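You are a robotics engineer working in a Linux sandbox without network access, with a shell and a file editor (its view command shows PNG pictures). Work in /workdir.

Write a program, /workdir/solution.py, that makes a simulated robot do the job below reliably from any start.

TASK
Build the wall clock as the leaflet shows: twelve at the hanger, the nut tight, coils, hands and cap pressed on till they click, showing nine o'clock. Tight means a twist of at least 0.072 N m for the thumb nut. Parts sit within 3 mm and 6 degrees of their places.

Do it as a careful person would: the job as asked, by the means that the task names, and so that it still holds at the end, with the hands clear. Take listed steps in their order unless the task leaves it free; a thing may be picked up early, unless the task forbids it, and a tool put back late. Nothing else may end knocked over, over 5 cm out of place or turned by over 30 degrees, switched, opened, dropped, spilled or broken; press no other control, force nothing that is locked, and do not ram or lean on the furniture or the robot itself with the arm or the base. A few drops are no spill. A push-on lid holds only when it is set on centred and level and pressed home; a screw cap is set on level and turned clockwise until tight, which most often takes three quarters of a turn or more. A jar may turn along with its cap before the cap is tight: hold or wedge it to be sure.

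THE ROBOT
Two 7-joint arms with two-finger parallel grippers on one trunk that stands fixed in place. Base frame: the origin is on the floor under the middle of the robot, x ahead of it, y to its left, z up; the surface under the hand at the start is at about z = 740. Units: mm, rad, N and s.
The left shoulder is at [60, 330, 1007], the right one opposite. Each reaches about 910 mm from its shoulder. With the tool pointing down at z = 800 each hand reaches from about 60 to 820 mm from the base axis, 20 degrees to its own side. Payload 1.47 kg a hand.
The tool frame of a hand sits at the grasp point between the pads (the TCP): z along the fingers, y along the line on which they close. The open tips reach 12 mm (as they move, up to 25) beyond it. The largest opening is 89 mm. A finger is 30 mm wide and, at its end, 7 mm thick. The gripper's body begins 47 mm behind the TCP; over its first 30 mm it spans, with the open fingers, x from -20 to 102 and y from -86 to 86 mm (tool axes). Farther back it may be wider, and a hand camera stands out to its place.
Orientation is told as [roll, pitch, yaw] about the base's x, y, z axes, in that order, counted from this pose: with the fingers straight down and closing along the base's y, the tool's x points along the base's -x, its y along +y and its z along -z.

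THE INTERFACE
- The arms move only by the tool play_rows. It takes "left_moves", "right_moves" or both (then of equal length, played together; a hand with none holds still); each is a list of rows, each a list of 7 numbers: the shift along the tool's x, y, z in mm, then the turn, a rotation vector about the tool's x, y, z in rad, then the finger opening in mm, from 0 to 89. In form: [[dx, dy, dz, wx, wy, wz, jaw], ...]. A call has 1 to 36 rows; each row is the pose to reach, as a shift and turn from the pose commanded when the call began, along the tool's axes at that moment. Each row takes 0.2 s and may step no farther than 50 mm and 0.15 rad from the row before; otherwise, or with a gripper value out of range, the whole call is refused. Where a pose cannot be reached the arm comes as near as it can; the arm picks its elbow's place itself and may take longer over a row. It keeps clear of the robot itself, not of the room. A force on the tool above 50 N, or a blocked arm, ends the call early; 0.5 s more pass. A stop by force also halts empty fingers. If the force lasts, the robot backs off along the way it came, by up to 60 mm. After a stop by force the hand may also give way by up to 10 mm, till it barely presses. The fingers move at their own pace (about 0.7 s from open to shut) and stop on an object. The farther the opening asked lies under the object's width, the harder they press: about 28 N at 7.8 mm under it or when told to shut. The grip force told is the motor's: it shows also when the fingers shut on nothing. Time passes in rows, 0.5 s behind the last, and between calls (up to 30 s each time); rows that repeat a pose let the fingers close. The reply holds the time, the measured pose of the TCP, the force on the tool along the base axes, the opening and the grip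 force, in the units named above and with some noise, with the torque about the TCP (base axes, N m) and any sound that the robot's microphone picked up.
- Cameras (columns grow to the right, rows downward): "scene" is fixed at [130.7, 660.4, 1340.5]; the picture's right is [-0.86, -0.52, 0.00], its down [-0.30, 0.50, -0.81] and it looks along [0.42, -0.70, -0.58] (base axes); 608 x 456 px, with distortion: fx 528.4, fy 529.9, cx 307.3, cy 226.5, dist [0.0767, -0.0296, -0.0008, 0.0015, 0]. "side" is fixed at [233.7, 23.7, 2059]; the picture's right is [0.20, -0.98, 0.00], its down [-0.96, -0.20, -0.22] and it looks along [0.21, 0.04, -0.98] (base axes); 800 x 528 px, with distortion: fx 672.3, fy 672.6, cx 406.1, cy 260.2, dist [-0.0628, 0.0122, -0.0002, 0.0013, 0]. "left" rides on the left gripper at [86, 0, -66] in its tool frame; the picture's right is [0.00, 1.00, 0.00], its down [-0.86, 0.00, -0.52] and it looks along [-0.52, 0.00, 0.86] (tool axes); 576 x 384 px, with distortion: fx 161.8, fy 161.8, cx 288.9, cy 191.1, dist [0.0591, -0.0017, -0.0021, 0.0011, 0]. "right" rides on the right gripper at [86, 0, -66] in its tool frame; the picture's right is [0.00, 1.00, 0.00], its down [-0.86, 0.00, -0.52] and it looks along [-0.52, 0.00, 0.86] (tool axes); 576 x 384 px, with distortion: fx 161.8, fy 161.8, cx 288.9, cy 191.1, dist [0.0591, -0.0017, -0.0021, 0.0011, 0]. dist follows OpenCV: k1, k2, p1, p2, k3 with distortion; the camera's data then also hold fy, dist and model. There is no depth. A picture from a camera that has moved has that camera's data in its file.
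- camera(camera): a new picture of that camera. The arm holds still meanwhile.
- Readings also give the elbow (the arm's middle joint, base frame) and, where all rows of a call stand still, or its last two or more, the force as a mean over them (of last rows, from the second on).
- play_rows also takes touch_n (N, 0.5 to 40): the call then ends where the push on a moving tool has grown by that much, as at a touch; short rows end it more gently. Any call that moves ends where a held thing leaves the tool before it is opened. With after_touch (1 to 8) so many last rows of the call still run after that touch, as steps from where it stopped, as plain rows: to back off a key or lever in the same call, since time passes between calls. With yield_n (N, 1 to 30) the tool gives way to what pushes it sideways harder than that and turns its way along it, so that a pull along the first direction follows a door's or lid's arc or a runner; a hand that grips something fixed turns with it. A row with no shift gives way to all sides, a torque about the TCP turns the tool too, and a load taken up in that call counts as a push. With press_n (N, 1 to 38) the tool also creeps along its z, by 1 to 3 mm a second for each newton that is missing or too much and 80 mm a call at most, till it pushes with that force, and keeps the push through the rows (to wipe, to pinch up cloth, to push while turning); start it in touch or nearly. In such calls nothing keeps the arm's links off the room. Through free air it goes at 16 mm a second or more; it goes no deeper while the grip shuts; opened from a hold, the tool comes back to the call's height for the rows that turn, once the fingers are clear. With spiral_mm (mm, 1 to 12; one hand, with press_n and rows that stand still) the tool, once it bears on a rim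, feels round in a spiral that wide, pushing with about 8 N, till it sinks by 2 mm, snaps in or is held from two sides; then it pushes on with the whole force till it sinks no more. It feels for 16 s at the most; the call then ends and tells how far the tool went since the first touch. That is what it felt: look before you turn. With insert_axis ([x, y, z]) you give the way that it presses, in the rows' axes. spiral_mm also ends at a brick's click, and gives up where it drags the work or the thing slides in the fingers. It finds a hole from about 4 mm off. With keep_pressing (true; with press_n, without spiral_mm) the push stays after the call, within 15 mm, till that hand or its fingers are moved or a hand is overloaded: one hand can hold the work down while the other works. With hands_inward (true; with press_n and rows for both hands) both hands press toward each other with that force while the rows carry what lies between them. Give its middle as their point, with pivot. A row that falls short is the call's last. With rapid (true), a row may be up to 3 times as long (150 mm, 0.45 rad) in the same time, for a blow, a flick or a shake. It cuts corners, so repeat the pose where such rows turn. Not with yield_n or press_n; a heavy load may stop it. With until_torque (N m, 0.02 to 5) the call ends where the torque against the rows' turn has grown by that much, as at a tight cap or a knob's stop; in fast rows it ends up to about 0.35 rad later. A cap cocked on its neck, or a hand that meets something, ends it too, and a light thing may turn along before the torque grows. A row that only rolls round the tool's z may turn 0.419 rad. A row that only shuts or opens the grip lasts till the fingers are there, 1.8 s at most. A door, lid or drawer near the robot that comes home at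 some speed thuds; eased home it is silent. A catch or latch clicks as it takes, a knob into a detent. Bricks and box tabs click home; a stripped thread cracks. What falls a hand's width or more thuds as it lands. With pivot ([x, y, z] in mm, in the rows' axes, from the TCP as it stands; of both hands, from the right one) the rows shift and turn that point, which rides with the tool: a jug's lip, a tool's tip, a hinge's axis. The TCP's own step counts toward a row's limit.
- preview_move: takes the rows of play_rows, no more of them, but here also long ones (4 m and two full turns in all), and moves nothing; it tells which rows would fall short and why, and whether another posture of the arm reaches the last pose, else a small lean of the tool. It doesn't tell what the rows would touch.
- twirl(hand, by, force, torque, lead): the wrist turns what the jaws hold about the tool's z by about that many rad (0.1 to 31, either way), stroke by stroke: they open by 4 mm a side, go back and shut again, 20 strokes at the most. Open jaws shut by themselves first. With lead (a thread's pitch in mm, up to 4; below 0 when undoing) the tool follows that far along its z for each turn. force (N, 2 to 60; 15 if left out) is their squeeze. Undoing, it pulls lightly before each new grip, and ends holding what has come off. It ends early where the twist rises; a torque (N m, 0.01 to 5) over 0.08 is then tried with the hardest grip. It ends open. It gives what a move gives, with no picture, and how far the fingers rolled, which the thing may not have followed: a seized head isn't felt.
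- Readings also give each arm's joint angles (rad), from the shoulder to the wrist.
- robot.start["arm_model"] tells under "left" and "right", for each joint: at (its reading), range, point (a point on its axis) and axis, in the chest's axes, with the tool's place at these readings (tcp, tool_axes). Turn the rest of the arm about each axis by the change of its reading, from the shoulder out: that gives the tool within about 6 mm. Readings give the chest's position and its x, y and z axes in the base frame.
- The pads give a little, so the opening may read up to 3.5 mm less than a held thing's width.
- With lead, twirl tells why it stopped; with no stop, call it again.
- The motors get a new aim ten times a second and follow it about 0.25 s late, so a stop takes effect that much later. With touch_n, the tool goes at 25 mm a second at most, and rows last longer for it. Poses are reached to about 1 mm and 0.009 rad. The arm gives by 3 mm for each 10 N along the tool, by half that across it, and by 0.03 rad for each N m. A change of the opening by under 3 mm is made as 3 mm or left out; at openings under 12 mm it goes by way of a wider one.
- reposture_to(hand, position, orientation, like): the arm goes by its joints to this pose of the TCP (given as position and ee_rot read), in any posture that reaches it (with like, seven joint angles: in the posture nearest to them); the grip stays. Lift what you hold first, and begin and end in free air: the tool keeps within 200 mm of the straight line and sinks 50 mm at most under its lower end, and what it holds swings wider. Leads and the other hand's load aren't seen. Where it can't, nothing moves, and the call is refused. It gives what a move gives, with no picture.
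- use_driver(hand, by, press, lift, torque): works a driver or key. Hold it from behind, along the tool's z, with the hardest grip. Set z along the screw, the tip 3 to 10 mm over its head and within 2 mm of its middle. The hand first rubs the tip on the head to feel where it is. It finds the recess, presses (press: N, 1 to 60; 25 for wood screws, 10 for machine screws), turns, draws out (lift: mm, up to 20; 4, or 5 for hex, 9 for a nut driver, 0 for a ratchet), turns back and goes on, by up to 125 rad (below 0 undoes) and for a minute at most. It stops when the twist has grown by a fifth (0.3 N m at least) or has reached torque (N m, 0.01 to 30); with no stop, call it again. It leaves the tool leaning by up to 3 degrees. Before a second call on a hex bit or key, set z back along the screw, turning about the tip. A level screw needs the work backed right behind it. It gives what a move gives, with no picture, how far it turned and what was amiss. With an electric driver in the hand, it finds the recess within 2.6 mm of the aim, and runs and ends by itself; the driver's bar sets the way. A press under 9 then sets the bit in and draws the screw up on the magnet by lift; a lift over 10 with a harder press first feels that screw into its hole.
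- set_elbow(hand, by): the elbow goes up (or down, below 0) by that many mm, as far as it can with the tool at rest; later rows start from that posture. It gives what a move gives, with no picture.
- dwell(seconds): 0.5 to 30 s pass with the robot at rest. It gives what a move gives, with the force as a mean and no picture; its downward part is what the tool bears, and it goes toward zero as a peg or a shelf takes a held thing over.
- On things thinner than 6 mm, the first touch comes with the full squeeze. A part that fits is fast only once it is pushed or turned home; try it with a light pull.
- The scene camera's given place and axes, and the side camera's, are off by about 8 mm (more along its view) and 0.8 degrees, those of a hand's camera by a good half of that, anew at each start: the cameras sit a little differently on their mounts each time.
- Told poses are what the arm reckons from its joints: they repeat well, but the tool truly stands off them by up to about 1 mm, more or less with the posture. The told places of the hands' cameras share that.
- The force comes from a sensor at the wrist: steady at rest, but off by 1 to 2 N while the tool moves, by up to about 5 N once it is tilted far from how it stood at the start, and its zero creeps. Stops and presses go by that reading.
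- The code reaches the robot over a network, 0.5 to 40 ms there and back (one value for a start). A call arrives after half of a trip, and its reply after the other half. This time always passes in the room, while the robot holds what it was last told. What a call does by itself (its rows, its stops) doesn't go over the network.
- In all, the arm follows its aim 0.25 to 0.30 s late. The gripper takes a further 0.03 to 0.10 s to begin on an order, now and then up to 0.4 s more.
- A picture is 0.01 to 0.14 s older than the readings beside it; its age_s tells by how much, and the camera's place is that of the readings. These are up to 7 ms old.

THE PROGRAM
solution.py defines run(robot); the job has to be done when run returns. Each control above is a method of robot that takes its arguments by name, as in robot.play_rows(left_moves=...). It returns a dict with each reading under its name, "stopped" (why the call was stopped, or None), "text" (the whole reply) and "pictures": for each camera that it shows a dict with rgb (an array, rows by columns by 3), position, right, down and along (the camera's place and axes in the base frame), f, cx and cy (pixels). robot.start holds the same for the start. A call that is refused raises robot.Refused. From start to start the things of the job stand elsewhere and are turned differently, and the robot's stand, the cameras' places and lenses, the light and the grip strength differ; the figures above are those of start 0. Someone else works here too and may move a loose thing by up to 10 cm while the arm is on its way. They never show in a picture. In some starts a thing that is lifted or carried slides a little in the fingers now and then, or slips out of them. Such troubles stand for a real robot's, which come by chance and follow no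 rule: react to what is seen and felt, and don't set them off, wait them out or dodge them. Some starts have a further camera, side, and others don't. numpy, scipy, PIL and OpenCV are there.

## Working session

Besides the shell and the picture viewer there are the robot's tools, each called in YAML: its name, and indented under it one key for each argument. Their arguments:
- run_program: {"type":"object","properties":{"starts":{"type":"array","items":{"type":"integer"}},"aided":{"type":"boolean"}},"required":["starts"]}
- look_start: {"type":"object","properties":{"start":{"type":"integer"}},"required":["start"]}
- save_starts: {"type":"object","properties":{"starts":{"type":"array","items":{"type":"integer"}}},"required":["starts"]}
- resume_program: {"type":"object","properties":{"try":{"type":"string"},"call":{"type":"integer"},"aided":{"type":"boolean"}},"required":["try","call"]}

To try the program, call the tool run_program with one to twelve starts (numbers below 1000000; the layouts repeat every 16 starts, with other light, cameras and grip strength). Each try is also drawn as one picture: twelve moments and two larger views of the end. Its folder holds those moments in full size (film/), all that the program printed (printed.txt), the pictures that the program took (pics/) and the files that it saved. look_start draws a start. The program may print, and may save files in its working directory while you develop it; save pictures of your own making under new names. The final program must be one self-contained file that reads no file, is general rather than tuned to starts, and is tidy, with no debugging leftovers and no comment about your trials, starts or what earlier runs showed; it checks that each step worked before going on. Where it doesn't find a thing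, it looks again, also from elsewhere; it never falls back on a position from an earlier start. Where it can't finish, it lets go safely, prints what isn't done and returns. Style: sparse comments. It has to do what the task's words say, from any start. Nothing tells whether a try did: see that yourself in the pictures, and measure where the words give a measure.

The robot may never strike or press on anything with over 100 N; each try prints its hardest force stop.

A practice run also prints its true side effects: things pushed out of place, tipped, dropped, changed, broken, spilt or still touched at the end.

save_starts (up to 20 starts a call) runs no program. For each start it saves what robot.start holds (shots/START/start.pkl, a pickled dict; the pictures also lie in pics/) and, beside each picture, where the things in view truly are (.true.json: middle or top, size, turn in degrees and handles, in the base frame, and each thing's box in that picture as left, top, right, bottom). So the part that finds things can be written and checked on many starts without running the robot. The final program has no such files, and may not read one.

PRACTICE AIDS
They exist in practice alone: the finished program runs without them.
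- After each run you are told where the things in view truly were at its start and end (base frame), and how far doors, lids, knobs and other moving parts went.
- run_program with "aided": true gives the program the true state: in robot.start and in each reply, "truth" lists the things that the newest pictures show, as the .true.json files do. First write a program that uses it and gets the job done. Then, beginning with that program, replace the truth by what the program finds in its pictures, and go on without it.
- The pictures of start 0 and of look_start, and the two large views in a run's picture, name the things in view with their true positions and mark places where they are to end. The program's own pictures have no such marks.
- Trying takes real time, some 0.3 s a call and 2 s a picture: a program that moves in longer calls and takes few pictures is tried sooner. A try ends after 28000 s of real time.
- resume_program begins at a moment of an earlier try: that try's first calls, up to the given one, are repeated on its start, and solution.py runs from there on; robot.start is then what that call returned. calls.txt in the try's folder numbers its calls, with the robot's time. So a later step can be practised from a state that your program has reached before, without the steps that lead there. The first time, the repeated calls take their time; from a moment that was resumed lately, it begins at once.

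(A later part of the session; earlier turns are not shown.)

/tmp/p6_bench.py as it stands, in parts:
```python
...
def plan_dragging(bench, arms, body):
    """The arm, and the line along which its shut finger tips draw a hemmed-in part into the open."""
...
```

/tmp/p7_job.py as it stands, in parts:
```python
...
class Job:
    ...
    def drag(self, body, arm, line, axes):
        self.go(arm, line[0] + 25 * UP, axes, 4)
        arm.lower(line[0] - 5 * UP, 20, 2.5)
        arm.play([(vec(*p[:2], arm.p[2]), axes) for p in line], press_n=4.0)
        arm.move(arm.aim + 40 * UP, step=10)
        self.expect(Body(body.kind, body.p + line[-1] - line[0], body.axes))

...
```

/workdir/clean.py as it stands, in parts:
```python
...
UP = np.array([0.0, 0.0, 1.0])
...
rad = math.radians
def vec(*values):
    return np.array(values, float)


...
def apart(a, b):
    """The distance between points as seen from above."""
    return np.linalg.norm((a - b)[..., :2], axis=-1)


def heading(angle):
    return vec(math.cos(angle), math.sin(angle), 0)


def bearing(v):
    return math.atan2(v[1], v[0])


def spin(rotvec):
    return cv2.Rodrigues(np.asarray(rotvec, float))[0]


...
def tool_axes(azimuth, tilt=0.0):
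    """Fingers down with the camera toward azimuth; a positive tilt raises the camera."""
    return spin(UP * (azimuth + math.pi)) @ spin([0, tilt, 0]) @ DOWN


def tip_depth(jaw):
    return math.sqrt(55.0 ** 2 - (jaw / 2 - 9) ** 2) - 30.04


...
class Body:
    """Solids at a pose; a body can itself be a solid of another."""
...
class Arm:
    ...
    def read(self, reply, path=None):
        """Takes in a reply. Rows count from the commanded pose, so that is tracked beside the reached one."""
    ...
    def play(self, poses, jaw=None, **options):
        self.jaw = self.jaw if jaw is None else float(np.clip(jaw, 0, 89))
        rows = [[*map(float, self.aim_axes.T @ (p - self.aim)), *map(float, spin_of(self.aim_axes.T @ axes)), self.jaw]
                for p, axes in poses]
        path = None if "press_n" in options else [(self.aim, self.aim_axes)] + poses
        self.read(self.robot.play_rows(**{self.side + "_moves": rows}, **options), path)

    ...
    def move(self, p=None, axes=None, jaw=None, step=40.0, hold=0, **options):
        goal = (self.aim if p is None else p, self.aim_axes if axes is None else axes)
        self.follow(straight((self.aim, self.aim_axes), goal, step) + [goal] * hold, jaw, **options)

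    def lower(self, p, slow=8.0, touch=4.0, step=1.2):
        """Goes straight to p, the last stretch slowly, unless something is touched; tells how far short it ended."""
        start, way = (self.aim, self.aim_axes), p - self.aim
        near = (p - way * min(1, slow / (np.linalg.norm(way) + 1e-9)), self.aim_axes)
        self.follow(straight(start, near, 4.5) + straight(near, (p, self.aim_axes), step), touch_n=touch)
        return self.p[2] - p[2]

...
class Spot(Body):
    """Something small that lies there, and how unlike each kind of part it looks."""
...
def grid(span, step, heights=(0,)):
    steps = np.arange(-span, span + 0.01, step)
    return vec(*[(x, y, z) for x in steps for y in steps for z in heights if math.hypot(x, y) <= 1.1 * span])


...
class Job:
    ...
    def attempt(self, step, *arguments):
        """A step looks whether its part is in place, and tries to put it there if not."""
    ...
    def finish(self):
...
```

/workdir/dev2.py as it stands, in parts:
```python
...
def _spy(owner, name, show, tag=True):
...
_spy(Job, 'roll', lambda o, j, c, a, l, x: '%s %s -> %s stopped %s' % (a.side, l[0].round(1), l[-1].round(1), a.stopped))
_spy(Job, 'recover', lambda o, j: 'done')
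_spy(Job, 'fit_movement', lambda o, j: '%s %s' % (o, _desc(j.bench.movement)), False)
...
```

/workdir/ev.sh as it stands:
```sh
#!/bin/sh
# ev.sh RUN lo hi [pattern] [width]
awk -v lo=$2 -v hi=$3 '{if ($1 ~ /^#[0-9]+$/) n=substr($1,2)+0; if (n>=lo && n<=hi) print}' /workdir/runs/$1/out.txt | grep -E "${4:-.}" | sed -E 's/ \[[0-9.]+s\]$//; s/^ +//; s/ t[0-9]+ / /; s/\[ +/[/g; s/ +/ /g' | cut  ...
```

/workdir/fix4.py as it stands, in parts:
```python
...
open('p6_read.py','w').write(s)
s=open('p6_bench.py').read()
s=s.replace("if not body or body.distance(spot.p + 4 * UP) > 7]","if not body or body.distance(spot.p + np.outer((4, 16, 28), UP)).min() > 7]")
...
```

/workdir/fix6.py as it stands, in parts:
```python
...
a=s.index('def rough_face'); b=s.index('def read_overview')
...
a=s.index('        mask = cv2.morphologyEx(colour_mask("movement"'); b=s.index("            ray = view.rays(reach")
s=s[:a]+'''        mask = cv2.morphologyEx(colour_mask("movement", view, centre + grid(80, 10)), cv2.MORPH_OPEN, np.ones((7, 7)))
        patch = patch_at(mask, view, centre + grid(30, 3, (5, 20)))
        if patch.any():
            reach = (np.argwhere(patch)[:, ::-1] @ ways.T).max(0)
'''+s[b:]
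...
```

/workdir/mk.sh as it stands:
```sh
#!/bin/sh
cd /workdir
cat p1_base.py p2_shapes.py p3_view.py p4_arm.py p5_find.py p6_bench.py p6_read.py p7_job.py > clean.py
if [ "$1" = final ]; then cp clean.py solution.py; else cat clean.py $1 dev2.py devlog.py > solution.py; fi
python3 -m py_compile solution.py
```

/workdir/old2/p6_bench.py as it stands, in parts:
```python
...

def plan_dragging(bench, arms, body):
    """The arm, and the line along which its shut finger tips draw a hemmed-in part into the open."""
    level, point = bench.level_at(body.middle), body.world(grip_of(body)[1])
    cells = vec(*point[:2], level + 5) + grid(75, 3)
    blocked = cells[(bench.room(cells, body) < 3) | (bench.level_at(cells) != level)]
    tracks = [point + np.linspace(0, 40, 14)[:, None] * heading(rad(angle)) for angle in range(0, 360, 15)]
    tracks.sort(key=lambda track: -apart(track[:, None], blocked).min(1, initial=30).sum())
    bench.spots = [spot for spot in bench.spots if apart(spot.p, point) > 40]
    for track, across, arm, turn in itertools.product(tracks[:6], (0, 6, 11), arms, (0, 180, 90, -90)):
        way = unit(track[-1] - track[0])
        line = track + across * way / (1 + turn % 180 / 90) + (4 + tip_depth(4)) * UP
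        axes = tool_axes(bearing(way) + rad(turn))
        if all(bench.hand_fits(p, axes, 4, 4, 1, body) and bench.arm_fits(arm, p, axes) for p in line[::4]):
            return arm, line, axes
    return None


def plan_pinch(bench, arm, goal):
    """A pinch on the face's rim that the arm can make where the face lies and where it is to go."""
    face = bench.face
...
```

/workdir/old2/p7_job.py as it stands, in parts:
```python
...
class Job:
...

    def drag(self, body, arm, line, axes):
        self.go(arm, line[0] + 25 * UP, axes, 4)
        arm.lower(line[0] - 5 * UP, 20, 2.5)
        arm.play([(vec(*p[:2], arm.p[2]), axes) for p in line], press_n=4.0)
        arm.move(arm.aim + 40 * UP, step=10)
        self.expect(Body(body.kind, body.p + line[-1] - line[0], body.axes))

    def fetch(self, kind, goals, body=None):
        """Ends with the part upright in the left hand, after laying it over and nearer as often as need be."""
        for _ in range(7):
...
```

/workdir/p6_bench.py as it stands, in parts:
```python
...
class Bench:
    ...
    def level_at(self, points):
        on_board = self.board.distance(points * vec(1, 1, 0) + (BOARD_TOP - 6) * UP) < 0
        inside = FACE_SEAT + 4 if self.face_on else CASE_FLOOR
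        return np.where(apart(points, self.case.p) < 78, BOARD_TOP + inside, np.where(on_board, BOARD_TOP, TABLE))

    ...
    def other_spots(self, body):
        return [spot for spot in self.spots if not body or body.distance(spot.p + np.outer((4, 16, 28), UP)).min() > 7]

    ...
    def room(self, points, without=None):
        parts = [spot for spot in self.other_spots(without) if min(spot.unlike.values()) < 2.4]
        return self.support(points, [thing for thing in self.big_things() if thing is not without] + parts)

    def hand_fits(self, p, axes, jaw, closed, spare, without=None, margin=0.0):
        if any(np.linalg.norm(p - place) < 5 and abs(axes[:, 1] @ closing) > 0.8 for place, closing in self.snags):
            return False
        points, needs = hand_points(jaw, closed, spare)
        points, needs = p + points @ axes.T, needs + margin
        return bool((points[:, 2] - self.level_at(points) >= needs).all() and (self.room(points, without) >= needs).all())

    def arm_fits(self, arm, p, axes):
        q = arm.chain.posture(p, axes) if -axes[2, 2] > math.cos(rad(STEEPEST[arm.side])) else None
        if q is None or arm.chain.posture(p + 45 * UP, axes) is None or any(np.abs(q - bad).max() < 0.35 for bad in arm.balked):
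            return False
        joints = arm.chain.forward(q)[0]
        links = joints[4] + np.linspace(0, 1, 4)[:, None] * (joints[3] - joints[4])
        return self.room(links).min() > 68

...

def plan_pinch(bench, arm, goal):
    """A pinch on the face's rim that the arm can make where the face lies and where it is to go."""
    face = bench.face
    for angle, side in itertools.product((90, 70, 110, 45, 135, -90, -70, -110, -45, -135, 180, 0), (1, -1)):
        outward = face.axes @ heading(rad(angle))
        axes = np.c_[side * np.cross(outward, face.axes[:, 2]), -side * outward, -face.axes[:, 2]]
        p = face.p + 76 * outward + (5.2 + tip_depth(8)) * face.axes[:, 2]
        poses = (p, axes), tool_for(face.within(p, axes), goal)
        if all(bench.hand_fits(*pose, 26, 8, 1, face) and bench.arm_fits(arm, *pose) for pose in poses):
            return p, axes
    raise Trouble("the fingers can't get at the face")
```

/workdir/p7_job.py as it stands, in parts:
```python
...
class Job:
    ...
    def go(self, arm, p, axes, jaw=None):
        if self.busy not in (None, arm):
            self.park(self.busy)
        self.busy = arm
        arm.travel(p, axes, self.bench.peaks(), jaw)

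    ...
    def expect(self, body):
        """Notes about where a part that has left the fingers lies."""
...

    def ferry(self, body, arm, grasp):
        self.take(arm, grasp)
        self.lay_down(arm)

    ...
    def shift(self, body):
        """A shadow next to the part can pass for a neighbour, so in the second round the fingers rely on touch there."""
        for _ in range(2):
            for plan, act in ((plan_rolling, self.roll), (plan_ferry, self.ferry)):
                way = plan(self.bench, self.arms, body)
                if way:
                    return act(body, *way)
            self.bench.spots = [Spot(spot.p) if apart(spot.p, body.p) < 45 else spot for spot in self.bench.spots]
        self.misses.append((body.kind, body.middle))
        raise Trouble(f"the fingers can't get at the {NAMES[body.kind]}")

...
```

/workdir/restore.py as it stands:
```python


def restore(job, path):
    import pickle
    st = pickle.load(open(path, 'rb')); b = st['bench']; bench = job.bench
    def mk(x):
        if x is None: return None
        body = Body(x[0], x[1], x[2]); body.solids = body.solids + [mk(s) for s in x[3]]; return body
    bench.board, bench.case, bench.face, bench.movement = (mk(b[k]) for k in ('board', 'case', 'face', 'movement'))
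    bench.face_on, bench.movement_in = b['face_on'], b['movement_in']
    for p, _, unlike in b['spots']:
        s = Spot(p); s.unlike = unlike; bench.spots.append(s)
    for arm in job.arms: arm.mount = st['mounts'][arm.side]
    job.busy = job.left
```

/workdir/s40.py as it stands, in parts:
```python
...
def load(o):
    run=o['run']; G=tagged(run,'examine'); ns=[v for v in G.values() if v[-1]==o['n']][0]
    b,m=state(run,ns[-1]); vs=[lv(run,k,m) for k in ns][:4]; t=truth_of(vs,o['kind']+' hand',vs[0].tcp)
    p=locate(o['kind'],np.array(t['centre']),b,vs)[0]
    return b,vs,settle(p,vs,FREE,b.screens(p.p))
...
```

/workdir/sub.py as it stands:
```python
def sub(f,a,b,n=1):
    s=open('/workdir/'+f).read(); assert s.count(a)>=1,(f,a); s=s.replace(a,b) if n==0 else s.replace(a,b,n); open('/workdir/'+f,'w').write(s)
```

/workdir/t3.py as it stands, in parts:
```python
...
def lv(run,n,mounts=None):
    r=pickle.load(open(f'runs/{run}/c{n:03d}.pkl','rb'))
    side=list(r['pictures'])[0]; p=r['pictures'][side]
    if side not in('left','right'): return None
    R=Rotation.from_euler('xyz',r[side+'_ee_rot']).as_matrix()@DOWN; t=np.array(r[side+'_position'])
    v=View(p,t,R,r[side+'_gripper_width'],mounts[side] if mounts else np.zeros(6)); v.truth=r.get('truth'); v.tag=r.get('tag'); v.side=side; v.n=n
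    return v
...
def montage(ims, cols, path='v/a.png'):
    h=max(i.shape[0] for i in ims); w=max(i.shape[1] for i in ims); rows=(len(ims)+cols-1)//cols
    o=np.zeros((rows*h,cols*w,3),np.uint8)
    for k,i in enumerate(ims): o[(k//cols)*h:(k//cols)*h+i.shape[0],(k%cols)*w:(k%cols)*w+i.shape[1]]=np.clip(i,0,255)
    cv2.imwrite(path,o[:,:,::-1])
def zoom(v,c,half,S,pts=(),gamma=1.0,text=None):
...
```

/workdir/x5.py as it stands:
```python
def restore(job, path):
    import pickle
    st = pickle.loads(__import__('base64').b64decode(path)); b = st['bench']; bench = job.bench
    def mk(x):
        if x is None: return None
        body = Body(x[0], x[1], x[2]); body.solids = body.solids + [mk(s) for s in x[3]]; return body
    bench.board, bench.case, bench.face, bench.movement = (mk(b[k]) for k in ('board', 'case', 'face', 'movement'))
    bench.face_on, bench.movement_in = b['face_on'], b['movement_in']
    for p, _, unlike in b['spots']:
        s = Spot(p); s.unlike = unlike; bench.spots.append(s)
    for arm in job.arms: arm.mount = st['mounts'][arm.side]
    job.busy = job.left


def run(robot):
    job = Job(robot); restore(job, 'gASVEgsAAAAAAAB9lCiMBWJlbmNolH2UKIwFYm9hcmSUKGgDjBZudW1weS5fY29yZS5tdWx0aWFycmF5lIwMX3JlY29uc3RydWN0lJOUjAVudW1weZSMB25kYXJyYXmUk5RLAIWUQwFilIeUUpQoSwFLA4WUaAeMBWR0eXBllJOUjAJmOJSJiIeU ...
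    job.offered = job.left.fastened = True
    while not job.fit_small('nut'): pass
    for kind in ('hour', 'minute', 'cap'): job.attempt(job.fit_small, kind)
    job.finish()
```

run_program:
  starts: [14,17,20,21,48,49,50,51]
  aided: true

```text
start 14: the program ran to its end; ended at 2765 s after 1032 calls; force stops 0; side effects: none; picture: runs/044_start14/film.png
truly, at the start (base frame, mm): clock movement middle [772.0, -14.0, 776.0], turned -9.0 degrees; pink clock face middle [643.0, 335.0, 768.0], turned -140.0 degrees; hour coil middle [538.0, 15.0, 760.0], turned -90.0 degrees; hour coil middle [552.0, -33.0, 760.0], turned 8.0 degrees; hour coil middle [593.0, 15.0, 760.0], turned -90.0 degrees; hour coil middle [593.0, -45.0, 760.0], turned -90.0 degrees; thumb nut middle [577.0, -85.0, 756.0], turned -77.0 degrees; hour hand middle [711.0, -50.0, 755.0], turned 70.0 degrees; minute hand middle [669.0, -148.0, 752.0], turned 26.0 degrees; pearl cap middle [490.0, -112.0, 746.0], turned -67.0 degrees; clock case middle [621.0, 140.0, 769.0], turned -90.0 degrees; green work board middle [643.0, 140.0, 757.0], turned -90.0 degrees
truly, at the end (base frame, mm): clock movement middle [599.0, 140.0, 785.0], turned -90.0 degrees; pink clock face middle [607.0, 140.0, 782.0], turned -90.0 degrees; hour coil middle [668.0, 140.0, 788.0], turned -67.0 degrees; hour coil middle [548.0, 140.0, 788.0], turned -100.0 degrees; hour coil middle [608.0, 80.0, 788.0], turned -154.0 degrees; hour coil middle [607.0, 200.0, 788.0], turned -112.0 degrees; thumb nut middle [607.0, 140.0, 784.0], turned 117.0 degrees; hour hand middle [607.0, 152.0, 793.0], turned -89.0 degrees; minute hand middle [627.0, 140.0, 801.0], turned -90.0 degrees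; pearl cap middle [607.0, 140.0, 810.0], turned -81.0 degrees
#79 Once more, as the movement slipped in the fingers
#151 Once more, as the movement slipped in the fingers
#319 Once more, as the coil slipped in the fingers
#401 Once more, as the coil slipped in the fingers
#534 Once more, as the nut slipped in the fingers
#563 Once more, as the nut slipped in the fingers
#855 Once more, as the minute hand slipped in the fingers
#889 Once more, as the minute hand slipped in the fingers
#1030 The clock is built.

start 17: the program ran to its end; ended at 2505 s after 1036 calls; force stops 0; side effects: none; picture: runs/044_start17/film.png
truly, at the start (base frame, mm): clock movement middle [664.0, -41.0, 776.0], turned -80.0 degrees; pink clock face middle [593.0, 335.0, 768.0], turned -140.0 degrees; hour coil middle [431.0, 25.0, 748.0], turned 21.0 degrees; hour coil middle [407.0, -21.0, 748.0], turned -117.0 degrees; hour coil middle [535.0, 25.0, 760.0], turned -141.0 degrees; hour coil middle [543.0, -45.0, 760.0], turned -90.0 degrees; thumb nut middle [504.0, -164.0, 744.0], turned -23.0 degrees; hour hand middle [587.0, -19.0, 755.0], turned 127.0 degrees; minute hand middle [674.0, -149.0, 751.0], turned -51.0 degrees; pearl cap middle [455.0, -81.0, 758.0], turned 63.0 degrees; clock case middle [571.0, 140.0, 769.0], turned -90.0 degrees; green work board middle [593.0, 140.0, 757.0], turned -90.0 degrees
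truly, at the end (base frame, mm): clock movement middle [548.0, 141.0, 785.0], turned -90.0 degrees; pink clock face middle [556.0, 140.0, 782.0], turned -90.0 degrees; hour coil middle [496.0, 140.0, 788.0], turned -176.0 degrees; hour coil middle [556.0, 80.0, 788.0], turned -158.0 degrees; hour coil middle [616.0, 140.0, 788.0], turned -116.0 degrees; hour coil middle [556.0, 200.0, 788.0], turned 133.0 degrees; thumb nut middle [556.0, 141.0, 784.0], turned 81.0 degrees; hour hand middle [556.0, 153.0, 793.0], turned -89.0 degrees; minute hand middle [576.0, 141.0, 801.0], turned -90.0 degrees; pearl cap middle [556.0, 141.0, 811.0], turned 115.0 degrees; clock case middle [569.0, 140.0, 769.0], turned -90.0 degrees
#83 Once more, as the movement slipped in the fingers
#132 Once more, as the movement slipped in the fingers
#196 Once more, as the movement slipped in the fingers
#247 Once more, as the movement slipped in the fingers
#316 Once more, as the face slipped in the fingers
#345 Once more, as the face slipped in the fingers
#473 Once more, as the coil slipped in the fingers
#532 Once more, as the coil slipped in the fingers
#628 Once more, as the nut slipped in the fingers
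#651 Once more, as the nut slipped in the fingers
#677 Once more, as the nut slides over the thread, so it is upside down
#826 Once more, as the hour hand slipped in the fingers
#896 Once more, as the minute hand slipped in the fingers
#980 Once more, as the cap slipped in the fingers
#1034 The clock is built.

start 20: the program ran to its end; ended at 1710 s after 690 calls; force stops 0; side effects: none; picture: runs/044_start20/film.png
truly, at the start (base frame, mm): clock movement middle [714.0, -14.0, 776.0], turned -5.0 degrees; pink clock face middle [593.0, 335.0, 768.0], turned -140.0 degrees; hour coil middle [420.0, -5.0, 748.0], turned -25.0 degrees; hour coil middle [409.0, -71.0, 748.0], turned -153.0 degrees; hour coil middle [543.0, 15.0, 760.0], turned -90.0 degrees; hour coil middle [543.0, -45.0, 760.0], turned -90.0 degrees; thumb nut middle [543.0, -105.0, 756.0], turned -90.0 degrees; hour hand middle [610.0, -22.0, 755.0], turned -98.0 degrees; minute hand middle [665.0, -101.0, 755.0], turned -43.0 degrees; pearl cap middle [523.0, -155.0, 746.0], turned 96.0 degrees; clock case middle [571.0, 140.0, 769.0], turned -90.0 degrees; green work board middle [593.0, 140.0, 757.0], turned -90.0 degrees
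truly, at the end (base frame, mm): clock movement middle [552.0, 140.0, 785.0], turned -91.0 degrees; pink clock face middle [560.0, 141.0, 782.0], turned -90.0 degrees; hour coil middle [500.0, 140.0, 788.0], turned -158.0 degrees; hour coil middle [560.0, 80.0, 788.0], turned 6.0 degrees; hour coil middle [620.0, 140.0, 788.0], turned -68.0 degrees; hour coil middle [560.0, 200.0, 788.0], turned 46.0 degrees; thumb nut middle [560.0, 140.0, 784.0], turned -74.0 degrees; hour hand middle [561.0, 153.0, 793.0], turned -94.0 degrees; minute hand middle [580.0, 140.0, 801.0], turned -91.0 degrees; pearl cap middle [560.0, 140.0, 811.0], turned 49.0 degrees; clock case middle [573.0, 140.0, 769.0], turned -90.0 degrees
#80 Once more, as the movement slipped in the fingers
#327 Once more, as the coil slipped in the fingers
#351 Once more, as the coil has slid in the fingers
#379 Once more, as the coil slipped in the fingers
#566 Once more, as the minute hand slipped in the fingers
#688 The clock is built.

start 21: the program ran to its end; ended at 2007 s after 822 calls; force stops 0; side effects: none; picture: runs/044_start21/film.png
truly, at the start (base frame, mm): clock movement middle [760.0, -33.0, 776.0], turned 41.0 degrees; pink clock face middle [643.0, 335.0, 768.0], turned -140.0 degrees; hour coil middle [470.0, 106.0, 748.0], turned 8.0 degrees; hour coil middle [473.0, -34.0, 748.0], turned 92.0 degrees; hour coil middle [593.0, 15.0, 760.0], turned -90.0 degrees; hour coil middle [561.0, -37.0, 760.0], turned -33.0 degrees; thumb nut middle [593.0, -105.0, 756.0], turned -90.0 degrees; hour hand middle [660.0, -22.0, 755.0], turned -98.0 degrees; minute hand middle [660.0, -93.0, 755.0], turned 50.0 degrees; pearl cap middle [507.0, -99.0, 758.0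], turned 28.0 degrees; clock case middle [621.0, 140.0, 769.0], turned -90.0 degrees; green work board middle [643.0, 140.0, 757.0], turned -90.0 degrees
truly, at the end (base frame, mm): clock movement middle [599.0, 141.0, 785.0], turned -90.0 degrees; pink clock face middle [607.0, 141.0, 782.0], turned -90.0 degrees; hour coil middle [607.0, 80.0, 788.0], turned -83.0 degrees; hour coil middle [667.0, 140.0, 788.0], turned 92.0 degrees; hour coil middle [607.0, 200.0, 788.0], turned 22.0 degrees; hour coil middle [547.0, 140.0, 788.0], turned 68.0 degrees; thumb nut middle [607.0, 141.0, 784.0], turned -77.0 degrees; hour hand middle [607.0, 153.0, 793.0], turned -91.0 degrees; minute hand middle [627.0, 141.0, 801.0], turned -90.0 degrees; pearl cap middle [607.0, 141.0, 810.0], turned 54.0 degrees
#136 Once more, as the face slipped in the fingers
#164 Once more, as the face has slid in the fingers
#194 Once more, as the face slipped in the fingers
#362 Once more, as the coil slipped in the fingers
#385 Once more, as the coil slipped in the fingers
#559 Once more, as the hour hand has slid in the fingers
#564 Once more, as the hour hand slipped in the fingers
#595 Once more, as the hour hand slipped in the fingers
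#697 Once more, as the minute hand slipped in the fingers
#728 Once more, as the minute hand slipped in the fingers
#820 The clock is built.

start 48: the program ran to its end; ended at 1457 s after 581 calls; force stops 0; side effects: none; picture: runs/044_start48/film.png
truly, at the start (base frame, mm): clock movement middle [706.0, -112.0, 776.0], turned 91.0 degrees; pink clock face middle [593.0, 285.0, 768.0], turned -140.0 degrees; hour coil middle [438.0, 20.0, 748.0], turned -64.0 degrees; hour coil middle [426.0, -100.0, 747.0], turned -155.0 degrees; hour coil middle [543.0, -35.0, 760.0], turned -90.0 degrees; hour coil middle [543.0, -95.0, 760.0], turned -90.0 degrees; thumb nut middle [519.0, -138.0, 756.0], turned 101.0 degrees; hour hand middle [610.0, -73.0, 755.0], turned -98.0 degrees; minute hand middle [638.0, -193.0, 755.0], turned -141.0 degrees; pearl cap middle [361.0, -47.0, 746.0], turned -148.0 degrees; clock case middle [571.0, 90.0, 769.0], turned -90.0 degrees; green work board middle [593.0, 90.0, 757.0], turned -90.0 degrees
truly, at the end (base frame, mm): clock movement middle [550.0, 91.0, 785.0], turned -91.0 degrees; pink clock face middle [557.0, 90.0, 782.0], turned -90.0 degrees; hour coil middle [498.0, 91.0, 788.0], turned 126.0 degrees; hour coil middle [558.0, 30.0, 788.0], turned -120.0 degrees; hour coil middle [618.0, 90.0, 788.0], turned -68.0 degrees; hour coil middle [559.0, 150.0, 788.0], turned 47.0 degrees; thumb nut middle [558.0, 91.0, 784.0], turned 103.0 degrees; hour hand middle [559.0, 103.0, 793.0], turned -92.0 degrees; minute hand middle [578.0, 90.0, 801.0], turned -92.0 degrees; pearl cap middle [558.0, 91.0, 810.0], turned -141.0 degrees
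#455 Once more, as the minute hand slipped in the fingers
#579 The clock is built.

start 49: the program ran to its end; ended at 4087 s after 1753 calls; force stops 0; side effects: none; picture: runs/044_start49/film.png
truly, at the start (base frame, mm): clock movement middle [664.0, -41.0, 776.0], turned -80.0 degrees; pink clock face middle [593.0, 335.0, 768.0], turned -140.0 degrees; hour coil middle [431.0, 25.0, 748.0], turned 21.0 degrees; hour coil middle [407.0, -21.0, 748.0], turned -117.0 degrees; hour coil middle [535.0, 25.0, 760.0], turned -141.0 degrees; hour coil middle [543.0, -45.0, 760.0], turned -90.0 degrees; thumb nut middle [504.0, -164.0, 744.0], turned -23.0 degrees; hour hand middle [587.0, -19.0, 755.0], turned 127.0 degrees; minute hand middle [674.0, -149.0, 751.0], turned -51.0 degrees; pearl cap middle [455.0, -81.0, 758.0], turned 63.0 degrees; clock case middle [571.0, 140.0, 769.0], turned -90.0 degrees; green work board middle [593.0, 140.0, 757.0], turned -90.0 degrees
truly, at the end (base frame, mm): clock movement middle [549.0, 141.0, 784.0], turned -91.0 degrees; pink clock face middle [557.0, 142.0, 782.0], turned -90.0 degrees; hour coil middle [558.0, 81.0, 788.0], turned -22.0 degrees; hour coil middle [498.0, 141.0, 788.0], turned 24.0 degrees; hour coil middle [618.0, 141.0, 788.0], turned -110.0 degrees; hour coil middle [558.0, 201.0, 788.0], turned 45.0 degrees; thumb nut middle [616.0, 207.0, 756.0], turned -40.0 degrees; hour hand middle [587.0, -19.0, 755.0], turned 127.0 degrees; minute hand middle [674.0, -150.0, 751.0], turned -52.0 degrees; pearl cap middle [455.0, -81.0, 758.0], turned 63.0 degrees; clock case middle [571.0, 141.0, 769.0], turned -90.0 degrees
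#81 Once more, as the movement slipped in the fingers
#124 Once more, as the movement slipped in the fingers
#335 Once more, as the coil slipped in the fingers
#656 Once more, as the nut slides over the thread, so it is upside down
#691 Once more, as the nut slipped in the fingers
#709 Once more, as the fingers can't get at the nut
#934 Once more, as the fingers can't get at the nut
#1114 Once more, as the fingers can't get at the nut
#1383 Once more, as the fingers can't get at the nut
#1506 Once more, as the fingers can't get at the nut
#1525 Once more, as the fingers can't get at the nut
#1544 Once more, as the fingers can't get at the nut
#1563 Once more, as the fingers can't get at the nut
#1582 Once more, as the fingers can't get at the nut
#1601 Once more, as the fingers can't get at the nut
#1729 Once more, as the fingers can't get at the nut
#1748 Once more, as the fingers can't get at the nut
#1748 Stopped, as it went wrong too often. Not done: nut, hour hand, minute hand, cap

start 50: the program ran to its end; ended at 2150 s after 868 calls; force stops 0; side effects: none; picture: runs/044_start50/film.png
truly, at the start (base frame, mm): clock movement middle [707.0, -38.0, 776.0], turned 69.0 degrees; pink clock face middle [593.0, 285.0, 768.0], turned -140.0 degrees; hour coil middle [488.0, -35.0, 760.0], turned -90.0 degrees; hour coil middle [458.0, -90.0, 760.0], turned 149.0 degrees; hour coil middle [543.0, -35.0, 760.0], turned -90.0 degrees; hour coil middle [543.0, -95.0, 760.0], turned -90.0 degrees; thumb nut middle [543.0, -155.0, 756.0], turned -90.0 degrees; hour hand middle [669.0, -134.0, 755.0], turned 19.0 degrees; minute hand middle [587.0, -193.0, 754.0], turned -15.0 degrees; pearl cap middle [441.0, -169.0, 746.0], turned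 109.0 degrees; clock case middle [571.0, 90.0, 769.0], turned -90.0 degrees; green work board middle [593.0, 90.0, 757.0], turned -90.0 degrees
truly, at the end (base frame, mm): clock movement middle [551.0, 92.0, 785.0], turned -91.0 degrees; pink clock face middle [559.0, 91.0, 782.0], turned -90.0 degrees; hour coil middle [559.0, 31.0, 788.0], turned -135.0 degrees; hour coil middle [619.0, 91.0, 788.0], turned -158.0 degrees; hour coil middle [499.0, 92.0, 788.0], turned 129.0 degrees; hour coil middle [560.0, 151.0, 788.0], turned 45.0 degrees; thumb nut middle [559.0, 92.0, 784.0], turned -87.0 degrees; hour hand middle [559.0, 104.0, 793.0], turned -90.0 degrees; minute hand middle [579.0, 91.0, 801.0], turned -91.0 degrees; pearl cap middle [559.0, 92.0, 810.0], turned 28.0 degrees
#89 Once more, as the movement slipped in the fingers
#144 Once more, as the movement slipped in the fingers
#558 Once more, as the hour hand slipped in the fingers
#607 Once more, as the hour hand slipped in the fingers
#676 Once more, as the minute hand slipped in the fingers
#706 Once more, as the minute hand slipped in the fingers
#795 Once more, as the cap slipped in the fingers
#866 The clock is built.

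start 51: the program ran to its end; ended at 1788 s after 659 calls; force stops 0; side effects: none; picture: runs/044_start51/film.png
truly, at the start (base frame, mm): clock movement middle [817.0, 176.0, 776.0], turned -86.0 degrees; pink clock face middle [693.0, 335.0, 768.0], turned -140.0 degrees; hour coil middle [525.0, 58.0, 748.0], turned 79.0 degrees; hour coil middle [532.0, -9.0, 747.0], turned -73.0 degrees; hour coil middle [632.0, 11.0, 760.0], turned -135.0 degrees; hour coil middle [643.0, -45.0, 760.0], turned -90.0 degrees; thumb nut middle [643.0, -105.0, 756.0], turned -90.0 degrees; hour hand middle [697.0, -7.0, 755.0], turned -92.0 degrees; minute hand middle [741.0, -123.0, 755.0], turned -68.0 degrees; pearl cap middle [427.0, -25.0, 746.0], turned 21.0 degrees; clock case middle [671.0, 140.0, 769.0], turned -90.0 degrees; green work board middle [693.0, 140.0, 757.0], turned -90.0 degrees
truly, at the end (base frame, mm): clock movement middle [648.0, 141.0, 785.0], turned -90.0 degrees; pink clock face middle [656.0, 141.0, 782.0], turned -90.0 degrees; hour coil middle [597.0, 141.0, 788.0], turned -56.0 degrees; hour coil middle [656.0, 81.0, 788.0], turned 23.0 degrees; hour coil middle [717.0, 140.0, 788.0], turned -114.0 degrees; hour coil middle [657.0, 201.0, 788.0], turned 23.0 degrees; thumb nut middle [656.0, 141.0, 784.0], turned -133.0 degrees; hour hand middle [600.0, 104.0, 783.0], turned -45.0 degrees; minute hand middle [740.0, -123.0, 755.0], turned -68.0 degrees; pearl cap middle [427.0, -25.0, 746.0], turned 21.0 degrees
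#335 Once more, as the nut slipped in the fingers
#442 Once more, as the hour hand slipped in the fingers
#470 Once more, as the hour hand slipped in the fingers
#488 Once more, as the fingers can't get at the hour hand
#505 Once more, as the fingers can't get at the hour hand
#520 Once more, as the fingers can't get at the hour hand
#535 Once more, as the fingers can't get at the hour hand
#550 Once more, as the fingers can't get at the hour hand
#565 Once more, as the fingers can't get at the hour hand
#580 Once more, as the fingers can't get at the hour hand
#595 Once more, as the fingers can't get at the hour hand
#612 Once more, as the fingers can't get at the hour hand
#627 Once more, as the fingers can't get at the hour hand
#642 Once more, as the fingers can't get at the hour hand
#657 Once more, as the fingers can't get at the hour hand
#657 Stopped, as it went wrong too often. Not done: hour hand, minute hand, cap
```

```bash
cd /workdir; ./ev.sh 044_start51 468 506 'examine|plan_|TESTDROP' 170; ./ev.sh 044_start49 688 940 'examine|plan_|TESTDROP' 170 | head -20; cat > s44.py <<'E'
from t3 import *
ims=[]
for run,ns,c in (('044_start51',range(474,489),(600,104,783)),('044_start49',range(694,710),(616,207,756))):
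    vs=[lv(run,n) for n in ns if os.path.exists(f'runs/{run}/c{n:03d}.pkl')][-4:]
    ims+=[zoom(v,c,50,3,text=v.n) for v in vs]
montage(ims,4)
E
python3 s44.py
```

```text
#468 TESTDROP hour [601. 97. 884.]
#488 examine hour at [597. 104. 780.] -> hour p[609. 94.8 787.2] yaw 134.9 tilt 179 sc 0.57 | err [0.1 -0.4 0.7] T180 dyaw -0.1
#488 plan_fitting None
#488 plan_ferry None None
#488 plan_ferry None None
#505 examine hour at [611. 98. 780.] -> hour p[608.9 94.7 787.4] yaw 134.9 tilt 179 sc 0.57 | err [0. -0.4 0.9] T180 dyaw -0.1
#505 plan_fitting None
#505 plan_ferry None None
#505 plan_ferry None None
#689 TESTDROP nut [630. 209. 872.]
#709 examine nut at [629. 207. 752.] -> nut p[616.2 207. 752.6] yaw -0.0 tilt 0 sc 0.57 | err [0.2 0. 0.6] T180
#709 plan_fitting None
#709 plan_ferry None None
#709 plan_ferry None None
#734 examine nut at [506. 110. 780.] -> None
#771 examine nut at [518. 143. 780.] -> None
#779 examine nut at [527. 89. 780.] -> None
#793 examine nut at [529. 193. 780.] -> None
#842 examine nut at [557. 180. 780.] -> None
#856 examine nut at [559. 101. 780.] -> None
#870 examine nut at [587. 89. 780.] -> None
#878 examine nut at [596. 141. 780.] -> None
#896 examine nut at [661. -157. 740.] -> None
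#934 examine nut at [620. 210. 752.] -> nut p[616. 207.3 752.8] yaw -0.0 tilt 0 sc 0.59 | err [-0. 0.3 0.8] T180
#934 plan_fitting None
#934 plan_ferry None None
#934 plan_ferry None None
```

View /workdir/v/a.png

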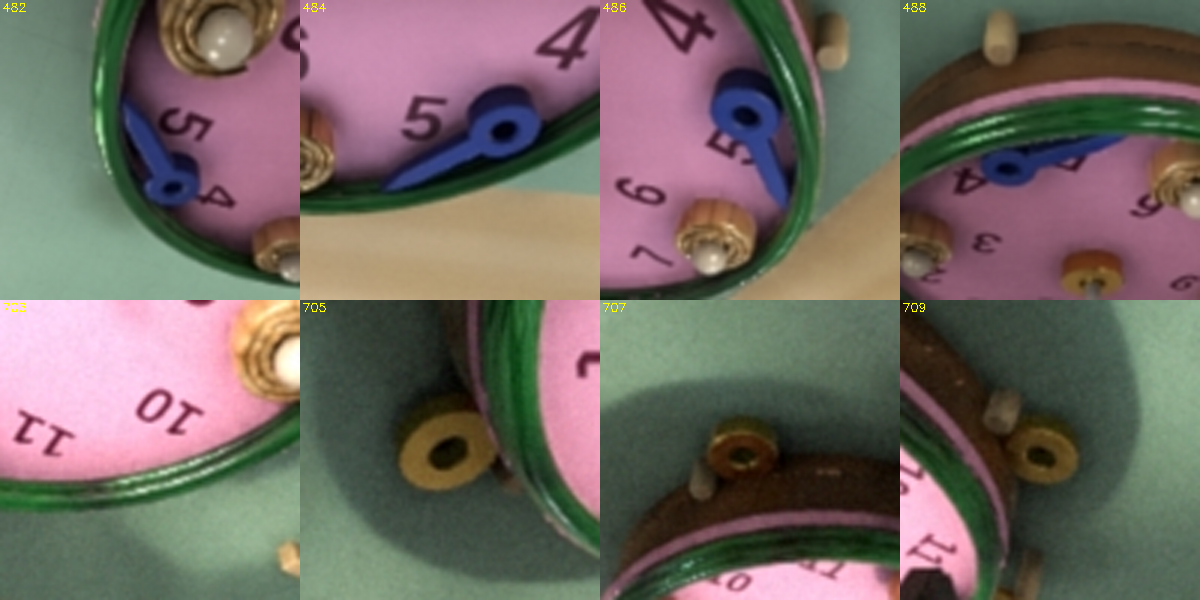

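```bash
cd /workdir; python3 - <<'E'
from sub import sub
sub('p6_bench.py','''def plan_pinch(''','''def plan_dragging(bench, arms, body):
    """The arm, and the line along which its shut finger tips draw the part by its top out of a corner."""
    skin = body.skin()
    top = skin[skin[:, 2] > skin[:, 2].max() - 1].mean(0)
    around = vec(*top[:2], bench.level_at(top) + 8) + grid(24, 6)
    ways = [28 * heading(rad(angle)) for angle in range(0, 360, 20)]
    ways = [way for way in ways if all(bench.room(skin + share * way + 1.5 * UP, body).min() > 0 for share in np.arange(1, 0.1, -0.2))]
    ways.sort(key=lambda way: -np.minimum(bench.room(around + way, body), 8).mean())
    for way, aside, across, turn in itertools.product(ways[:4], (0, 5, -5), (0, 11, -11), range(0, 360, 15)):
        axes = tool_axes(rad(turn))
        line = top - axes @ vec(across, aside, tip_depth(4)) + np.linspace(0, 1, 21)[:, None] * way
        if all(bench.hand_fits(p, axes, 4, 4, 0, body) for p in line[::5]):
            for arm in arms:
                if all(bench.arm_fits(arm, p, axes) for p in line[::20]):
                    return arm, line, axes
    return None


def plan_pinch(''')
sub('p7_job.py','''    def ferry(self''','''    def drag(self, body, arm, line, axes):
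        self.go(arm, line[0] + 20 * UP, axes, 4)
        arm.lower(line[0] - 2 * UP, 12, 2.5)
        arm.play([(vec(*p[:2], arm.aim[2]), axes) for p in (line[0], line[0], *line, line[-1])], press_n=3.5)
        arm.move(arm.aim + 35 * UP, step=10)
        self.bench.spots = self.bench.other_spots(body)
        self.expect(Body(body.kind, body.p + line[-1] - line[0], body.axes))

    def ferry(self''')
sub('p7_job.py','''        for _ in range(2):
            for plan, act in ((plan_rolling, self.roll), (plan_ferry, self.ferry)):
''','''        means = (plan_rolling, self.roll), (plan_ferry, self.ferry), (plan_dragging, self.drag)
        for count in (2, 3):
            for plan, act in means[:count]:
''')
sub('dev2.py',"_spy(Job, 'recover'","_spy(Job, 'drag', lambda o, j, c, a, l, x: '%s %s -> %s stopped %s' % (a.side, l[0].round(1), l[-1].round(1), a.stopped))\n_spy(Job, 'recover'")
E
cat > s45.py <<'E'
from t3 import *
exec(open('restore.py').read())
start=pickle.load(open('shots/0/start.pkl','rb'))
exec(open('devlog.py').read().split('class _Log')[0]); start.setdefault('arm_model',_ARM_MODEL)
class R: pass
R.start=start
for f,b in (('runs/044_start51/s488.pkl',Body('hour',vec(609,94.8,787.2),spin(UP*rad(134.9))@spin(vec(math.pi,0,0)))),('runs/044_start49/s709.pkl',Body('nut',vec(616.2,207,752.6)))):
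    job=Job(R); restore(job,f); t=time.time()
    job.bench.spots = [Spot(spot.p) if apart(spot.p, b.p) < 45 else spot for spot in job.bench.spots]
    o=plan_dragging(job.bench,job.arms,b); print(o and (o[0].side,o[1][0],o[1][-1],math.degrees(bearing(o[2][:,0]))),time.time()-t)
E
python3 s45.py
```

```text
('left', array([615.14, 104.23, 811.65]), array([641.46, 113.81, 811.65]), -135.00000000000003) 0.18552684783935547
('left', array([621.7 , 216.53, 784.55]), array([648.01, 226.11, 784.55]), -120.00000000000004) 0.05570268630981445
```

```bash
cd /workdir; cat > mkres.py <<'E'
import sys,base64
d=base64.b64encode(open(sys.argv[1],'rb').read()).decode()
s=open('/workdir/restore.py').read().replace("pickle.load(open(path, 'rb'))","pickle.loads(__import__('base64').b64decode(path))")
open('/workdir/x5.py','w').write(s+'''

def run(robot):
    job = Job(robot); restore(job, %r)
    for kind in %r: job.attempt(job.fit_small, kind)
    job.finish()
'''%(d,sys.argv[2].split(',')))
E
python3 mkres.py runs/044_start51/s488.pkl hour; ./mk.sh x5.py
```

```text
(no output)
```

resume_program:
  try: "044_start51"
  call: 488
  aided: true

```text
start 51: the program ran to its end; ended at 1523 s after 101 calls; force stops 0; side effects: none; picture: runs/045_start51/film.png
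truly, at the start (base frame, mm): clock movement middle [817.0, 176.0, 776.0], turned -86.0 degrees; pink clock face middle [693.0, 335.0, 768.0], turned -140.0 degrees; hour coil middle [525.0, 58.0, 748.0], turned 79.0 degrees; hour coil middle [532.0, -9.0, 747.0], turned -73.0 degrees; hour coil middle [632.0, 11.0, 760.0], turned -135.0 degrees; hour coil middle [643.0, -45.0, 760.0], turned -90.0 degrees; thumb nut middle [643.0, -105.0, 756.0], turned -90.0 degrees; hour hand middle [697.0, -7.0, 755.0], turned -92.0 degrees; minute hand middle [741.0, -123.0, 755.0], turned -68.0 degrees; pearl cap middle [427.0, -25.0, 746.0], turned 21.0 degrees; clock case middle [671.0, 140.0, 769.0], turned -90.0 degrees; green work board middle [693.0, 140.0, 757.0], turned -90.0 degrees
truly, at the end (base frame, mm): clock movement middle [648.0, 142.0, 785.0], turned -91.0 degrees; pink clock face middle [656.0, 141.0, 782.0], turned -90.0 degrees; hour coil middle [597.0, 141.0, 788.0], turned -56.0 degrees; hour coil middle [656.0, 81.0, 788.0], turned 23.0 degrees; hour coil middle [717.0, 140.0, 788.0], turned -114.0 degrees; hour coil middle [657.0, 201.0, 788.0], turned 23.0 degrees; thumb nut middle [656.0, 141.0, 784.0], turned -134.0 degrees; hour hand middle [656.0, 154.0, 793.0], turned -88.0 degrees; minute hand middle [740.0, -123.0, 755.0], turned -68.0 degrees; pearl cap middle [427.0, -25.0, 746.0], turned 21.0 degrees
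```

```bash
cd /workdir; ./ev.sh 045_start51 0 999 'examine|plan_|drag|Once|on_post' 170; python3 mkres.py runs/044_start49/s709.pkl nut; ./mk.sh x5.py
```

```text
#16 examine hour at [611. 98. 780.] -> hour p[609.1 94.8 787.1] yaw 134.9 tilt 179 sc 0.53 | err [0.3 -0.4 0.5] T180 dyaw -0.1
#16 plan_fitting None
#16 plan_ferry None None
#16 plan_ferry None None
#20 drag left [615.3 104.2 811.5] -> [641.6 113.8 811.5] stopped stopped in row 3 (left hand): the held thing left the tool; the commanded pose is now the measured one
#28 examine hour at [630. 109. 780.] -> hour p[635.3 103.1 786.4] yaw 134.7 tilt 179 sc 0.62 | err [0.5 0. -0. ] T180 dyaw -0.3
#28 plan_fitting None
#28 plan_ferry left az -45 lean 1 x_up 0.00 pt [0. -0. 24.4] jaw 26
#33 plan_laying [578.8 -15.2 788.1] z_axis [0.83 0.44 -0.34] -> hour p[596.4 -5.8 780.8] yaw -152.7 tilt 110 sc 0.00 | err [-30.5 -118.2 -36.1] T180 dyaw 72.3
#50 examine hour at [570. -19. 752.] -> hour p[548. -29.8 746.2] yaw 50.7 tilt 53 sc 0.61 | err [0.3 -0.5 0.4] T53 dyaw -0.3
#50 plan_fitting None
#50 plan_ferry left az -156 lean 0 x_up 0.00 pt [-11.5 0. 19.6] jaw 17
#55 plan_laying [581. -9.4 781.9] z_axis [0.57 -0.02 -0.82] -> hour p[602.6 -2.4 755. ] yaw -161.7 tilt 24 sc 0.00 | err [41.7 13.5 -16. ] T45 dyaw 175.3
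#72 examine hour at [597. -5. 752.] -> hour p[603.4 -9.8 752. ] yaw 177.3 tilt 0 sc 0.74 | err [-0.1 -0.2 0.5] T0 dyaw -0.7
#72 plan_fitting az 177 lean 0 x_up 0.00 pt [0. 0. 23.5] jaw 26
#97 on_post hour p[655.8 141. 789.2] yaw 91.7 tilt 0 sc 0.62 | err [-0.6 -0.5 -0.3] T0 dyaw -0.3 off [-0.7 0.3 0.2]
```

resume_program:
  try: "044_start49"
  call: 709
  aided: true

```text
start 49: the program ran to its end; ended at 2381 s after 246 calls; force stops 0; side effects: none; picture: runs/046_start49/film.png
truly, at the start (base frame, mm): clock movement middle [664.0, -41.0, 776.0], turned -80.0 degrees; pink clock face middle [593.0, 335.0, 768.0], turned -140.0 degrees; hour coil middle [431.0, 25.0, 748.0], turned 21.0 degrees; hour coil middle [407.0, -21.0, 748.0], turned -117.0 degrees; hour coil middle [535.0, 25.0, 760.0], turned -141.0 degrees; hour coil middle [543.0, -45.0, 760.0], turned -90.0 degrees; thumb nut middle [504.0, -164.0, 744.0], turned -23.0 degrees; hour hand middle [587.0, -19.0, 755.0], turned 127.0 degrees; minute hand middle [674.0, -149.0, 751.0], turned -51.0 degrees; pearl cap middle [455.0, -81.0, 758.0], turned 63.0 degrees; clock case middle [571.0, 140.0, 769.0], turned -90.0 degrees; green work board middle [593.0, 140.0, 757.0], turned -90.0 degrees
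truly, at the end (base frame, mm): clock movement middle [548.0, 141.0, 785.0], turned -90.0 degrees; pink clock face middle [557.0, 141.0, 782.0], turned -90.0 degrees; hour coil middle [557.0, 81.0, 788.0], turned -22.0 degrees; hour coil middle [497.0, 141.0, 788.0], turned 24.0 degrees; hour coil middle [617.0, 141.0, 788.0], turned -110.0 degrees; hour coil middle [557.0, 201.0, 788.0], turned 45.0 degrees; thumb nut middle [556.0, 141.0, 784.0], turned -138.0 degrees; hour hand middle [587.0, -19.0, 755.0], turned 127.0 degrees; minute hand middle [674.0, -151.0, 751.0], turned -55.0 degrees; pearl cap middle [455.0, -81.0, 758.0], turned 63.0 degrees; clock case middle [570.0, 141.0, 769.0], turned -90.0 degrees
#126 Once more, as the nut slides over the thread, so it is upside down
#182 Once more, as the nut slipped in the fingers
```

```bash
cd /workdir; ./ev.sh 046_start49 0 999 'examine|plan_|drag|Once|on_post' 170
```

```text
#24 examine nut at [506. 110. 780.] -> None
#55 examine nut at [621. 209. 752.] -> nut p[616.1 207. 752.6] yaw -0.0 tilt 0 sc 0.54 | err [0.1 -0. 0.6] T180
#55 plan_fitting None
#55 plan_ferry None None
#55 plan_ferry None None
#59 drag left [621.6 216.5 784.6] -> [647.9 226.1 784.6] stopped None
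#67 examine nut at [642. 217. 752.] -> nut p[616.7 206.5 752. ] yaw -0.0 tilt 0 sc 0.52 | err [-0.3 0.5 0. ] T180
#67 plan_fitting None
#67 plan_ferry None None
#67 plan_ferry None None
#72 drag left [624.5 214.3 784. ] -> [650.8 223.9 784. ] stopped stopped in row 1 (left hand): the held thing left the tool; the commanded pose is now the measured one
#88 examine nut at [643. 216. 752.] -> nut p[631.4 212.2 762.9] yaw -49.6 tilt 90 sc 0.44 | err [-0.6 -0.4 0.9] T90
#88 plan_fitting None
#88 plan_ferry left az 41 lean 15 x_up -0.26 pt [-10. -0. 21.4] jaw 34
#96 plan_laying [681.1 222.7 775.8] z_axis [-0.18 -0.92 -0.34] -> nut p[677.9 206.7 755.1] yaw 123.8 tilt 5 sc 0.00 | err [49.9 -3.6 -23.9] T90
#114 examine nut at [678. 206. 752.] -> nut p[677.7 206.1 752. ] yaw -0.0 tilt 0 sc 0.58 | err [-0.3 0.1 0. ] T180
#114 plan_fitting az -15 lean 0 x_up 0.00 pt [0. 0. 22.9] jaw 34
Once more, as the nut slides over the thread, so it is upside down
#128 plan_laying [682.1 227.2 775.8] z_axis [-0.18 -0.92 -0.34] -> nut p[678.6 210. 769.2] yaw -101.9 tilt 110 sc 0.00 | err [119.9 65.4 -56.2] T180
#144 on_post None off None
#152 examine nut at [678. 206. 752.] -> nut p[675.1 214.6 762.9] yaw -5.2 tilt 90 sc 0.48 | err [-0.2 -0.4 0.9] T90
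#152 plan_fitting None
#152 plan_ferry left az -95 lean 0 x_up 0.00 pt [-11.5 0. 15.9] jaw 34
#157 plan_laying [680.1 217.2 775.8] z_axis [-0.18 -0.92 -0.34] -> nut p[678.2 207.7 756.1] yaw -11.4 tilt 20 sc 0.00 | err [2.9 -4.6 -23.1] T90
#173 examine nut at [678. 206. 752.] -> nut p[677.9 207.2 752. ] yaw -0.0 tilt 0 sc 0.58 | err [-0.1 0.2 0. ] T0
#173 plan_fitting az -15 lean 0 x_up 0.00 pt [0. 0. 22.9] jaw 34
Once more, as the nut slipped in the fingers
#193 on_post None off None
#201 examine nut at [561. 143. 780.] -> nut p[592.5 154.4 780. ] yaw -0.0 tilt 0 sc 0.54 | err [0.5 -0.6 0. ] T0
#201 plan_fitting az -15 lean 0 x_up 0.00 pt [0. 0. 22.9] jaw 34
#242 on_post nut p[556.1 140.7 780. ] yaw -0.0 tilt 0 sc 0.53 | err [0.1 -0.3 0. ] T0 off [-0.2 -0.6 0. ]
```

```bash
cd /workdir; cat runs/0{19,20,21,22,23,24,35,38,43}_*/out.txt 2>/dev/null | grep -h 'Once more' | sort | uniq -c | sort -rn; ./mk.sh final; python3 -m pyflakes solution.py 2>&1 | head; python3 - <<'E'
import ast,re
s=open('/workdir/solution.py').read(); t=ast.parse(s)
names=[n.name for n in ast.walk(t) if isinstance(n,(ast.FunctionDef,ast.ClassDef))]+[x.id for n in t.body if isinstance(n,ast.Assign) for tg in n.targets for x in ast.walk(tg) if isinstance(x,ast.Name)]
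print('once only:',[n for n in names if len(re.findall(r'\b'+n+r'\b',s))<2])
attrs=set(re.findall(r'self\.(\w+)',s)); print([a for a in attrs if len(re.findall(r'\.'+a+r'\b',s))<2])
print(len(s.split('\n')), max(map(len,s.split('\n'))))
E
cat p1_base.py | head -40
```

```text
     14 Once more, as the right arm stopped short
     14 Once more, as the hour hand doesn't go on
     12 Once more, as the fingers can't get at the minute hand
      8 Once more, as the movement slipped in the fingers
      8 Once more, as something is in the way of the fingers at the cap
      6 Once more, as the hour hand slipped in the fingers
      6 Once more, as the coil slipped in the fingers
      5 Once more, as the minute hand slipped in the fingers
      5 Once more, as the cap slipped in the fingers
      4 Once more, as the grip missed the minute hand
      4 Once more, as the coil has slid in the fingers
      4 Once more, as the cap isn't felt where it was seen
      3 Once more, as the fingers can't get at the cap
      2 Once more, as the nut slides over the thread, so it is upside down
      2 Once more, as the hour hand has slid in the fingers
      2 Once more, as the face slipped in the fingers
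      2 Once more, as the coil lies awkwardly in the fingers
      1 Once more, as the minute hand has slid in the fingers
      1 Once more, as the left arm stopped short
      1 Once more, as the grip missed the cap
      1 Once more, as the fingers can't get at the hour hand
      1 Once more, as the face isn't where it was seen
      1 Once more, as the face has slid in the fingers
      1 Once more, as the face doesn't go on
      1 Once more, as the coil won't lie upright
      1 Once more, as the case isn't where it was seen
      1 Once more, as the cap won't lie upright
python3.13: No module named pyflakes
once only: ['run']
['laying_pose', 'find', 'tighten', 'recover', 'sight_post', 'sight_case', 'examine', 'nearer', 'ferry', 'force', 'push_home', 'put_on', 'shift', 'leads', 'feel_cap', 'set_hand', 'drag']
1892 136
import contextlib
import itertools
import math
from functools import cached_property, lru_cache

import cv2
import numpy as np
from scipy import ndimage
from scipy.optimize import least_squares
from scipy.spatial.transform import Rotation

DOWN = np.diag([-1.0, 1.0, -1.0])
UP = np.array([0.0, 0.0, 1.0])
LENS_PLACE = np.array([86.3, 0.0, -66.5])
LENS_AXES = np.array([[0, -0.856, -0.517], [1, 0, 0], [0, -0.517, 0.856]])
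rad = math.radians


def vec(*values):
    return np.array(values, float)


def unit(v):
    return v / np.linalg.norm(v, axis=-1, keepdims=True)


def wrap(angle, period=2 * math.pi):
    return (angle + period / 2) % period - period / 2


def apart(a, b):
    """The distance between points as seen from above."""
    return np.linalg.norm((a - b)[..., :2], axis=-1)


def heading(angle):
    return vec(math.cos(angle), math.sin(angle), 0)


def bearing(v):
```

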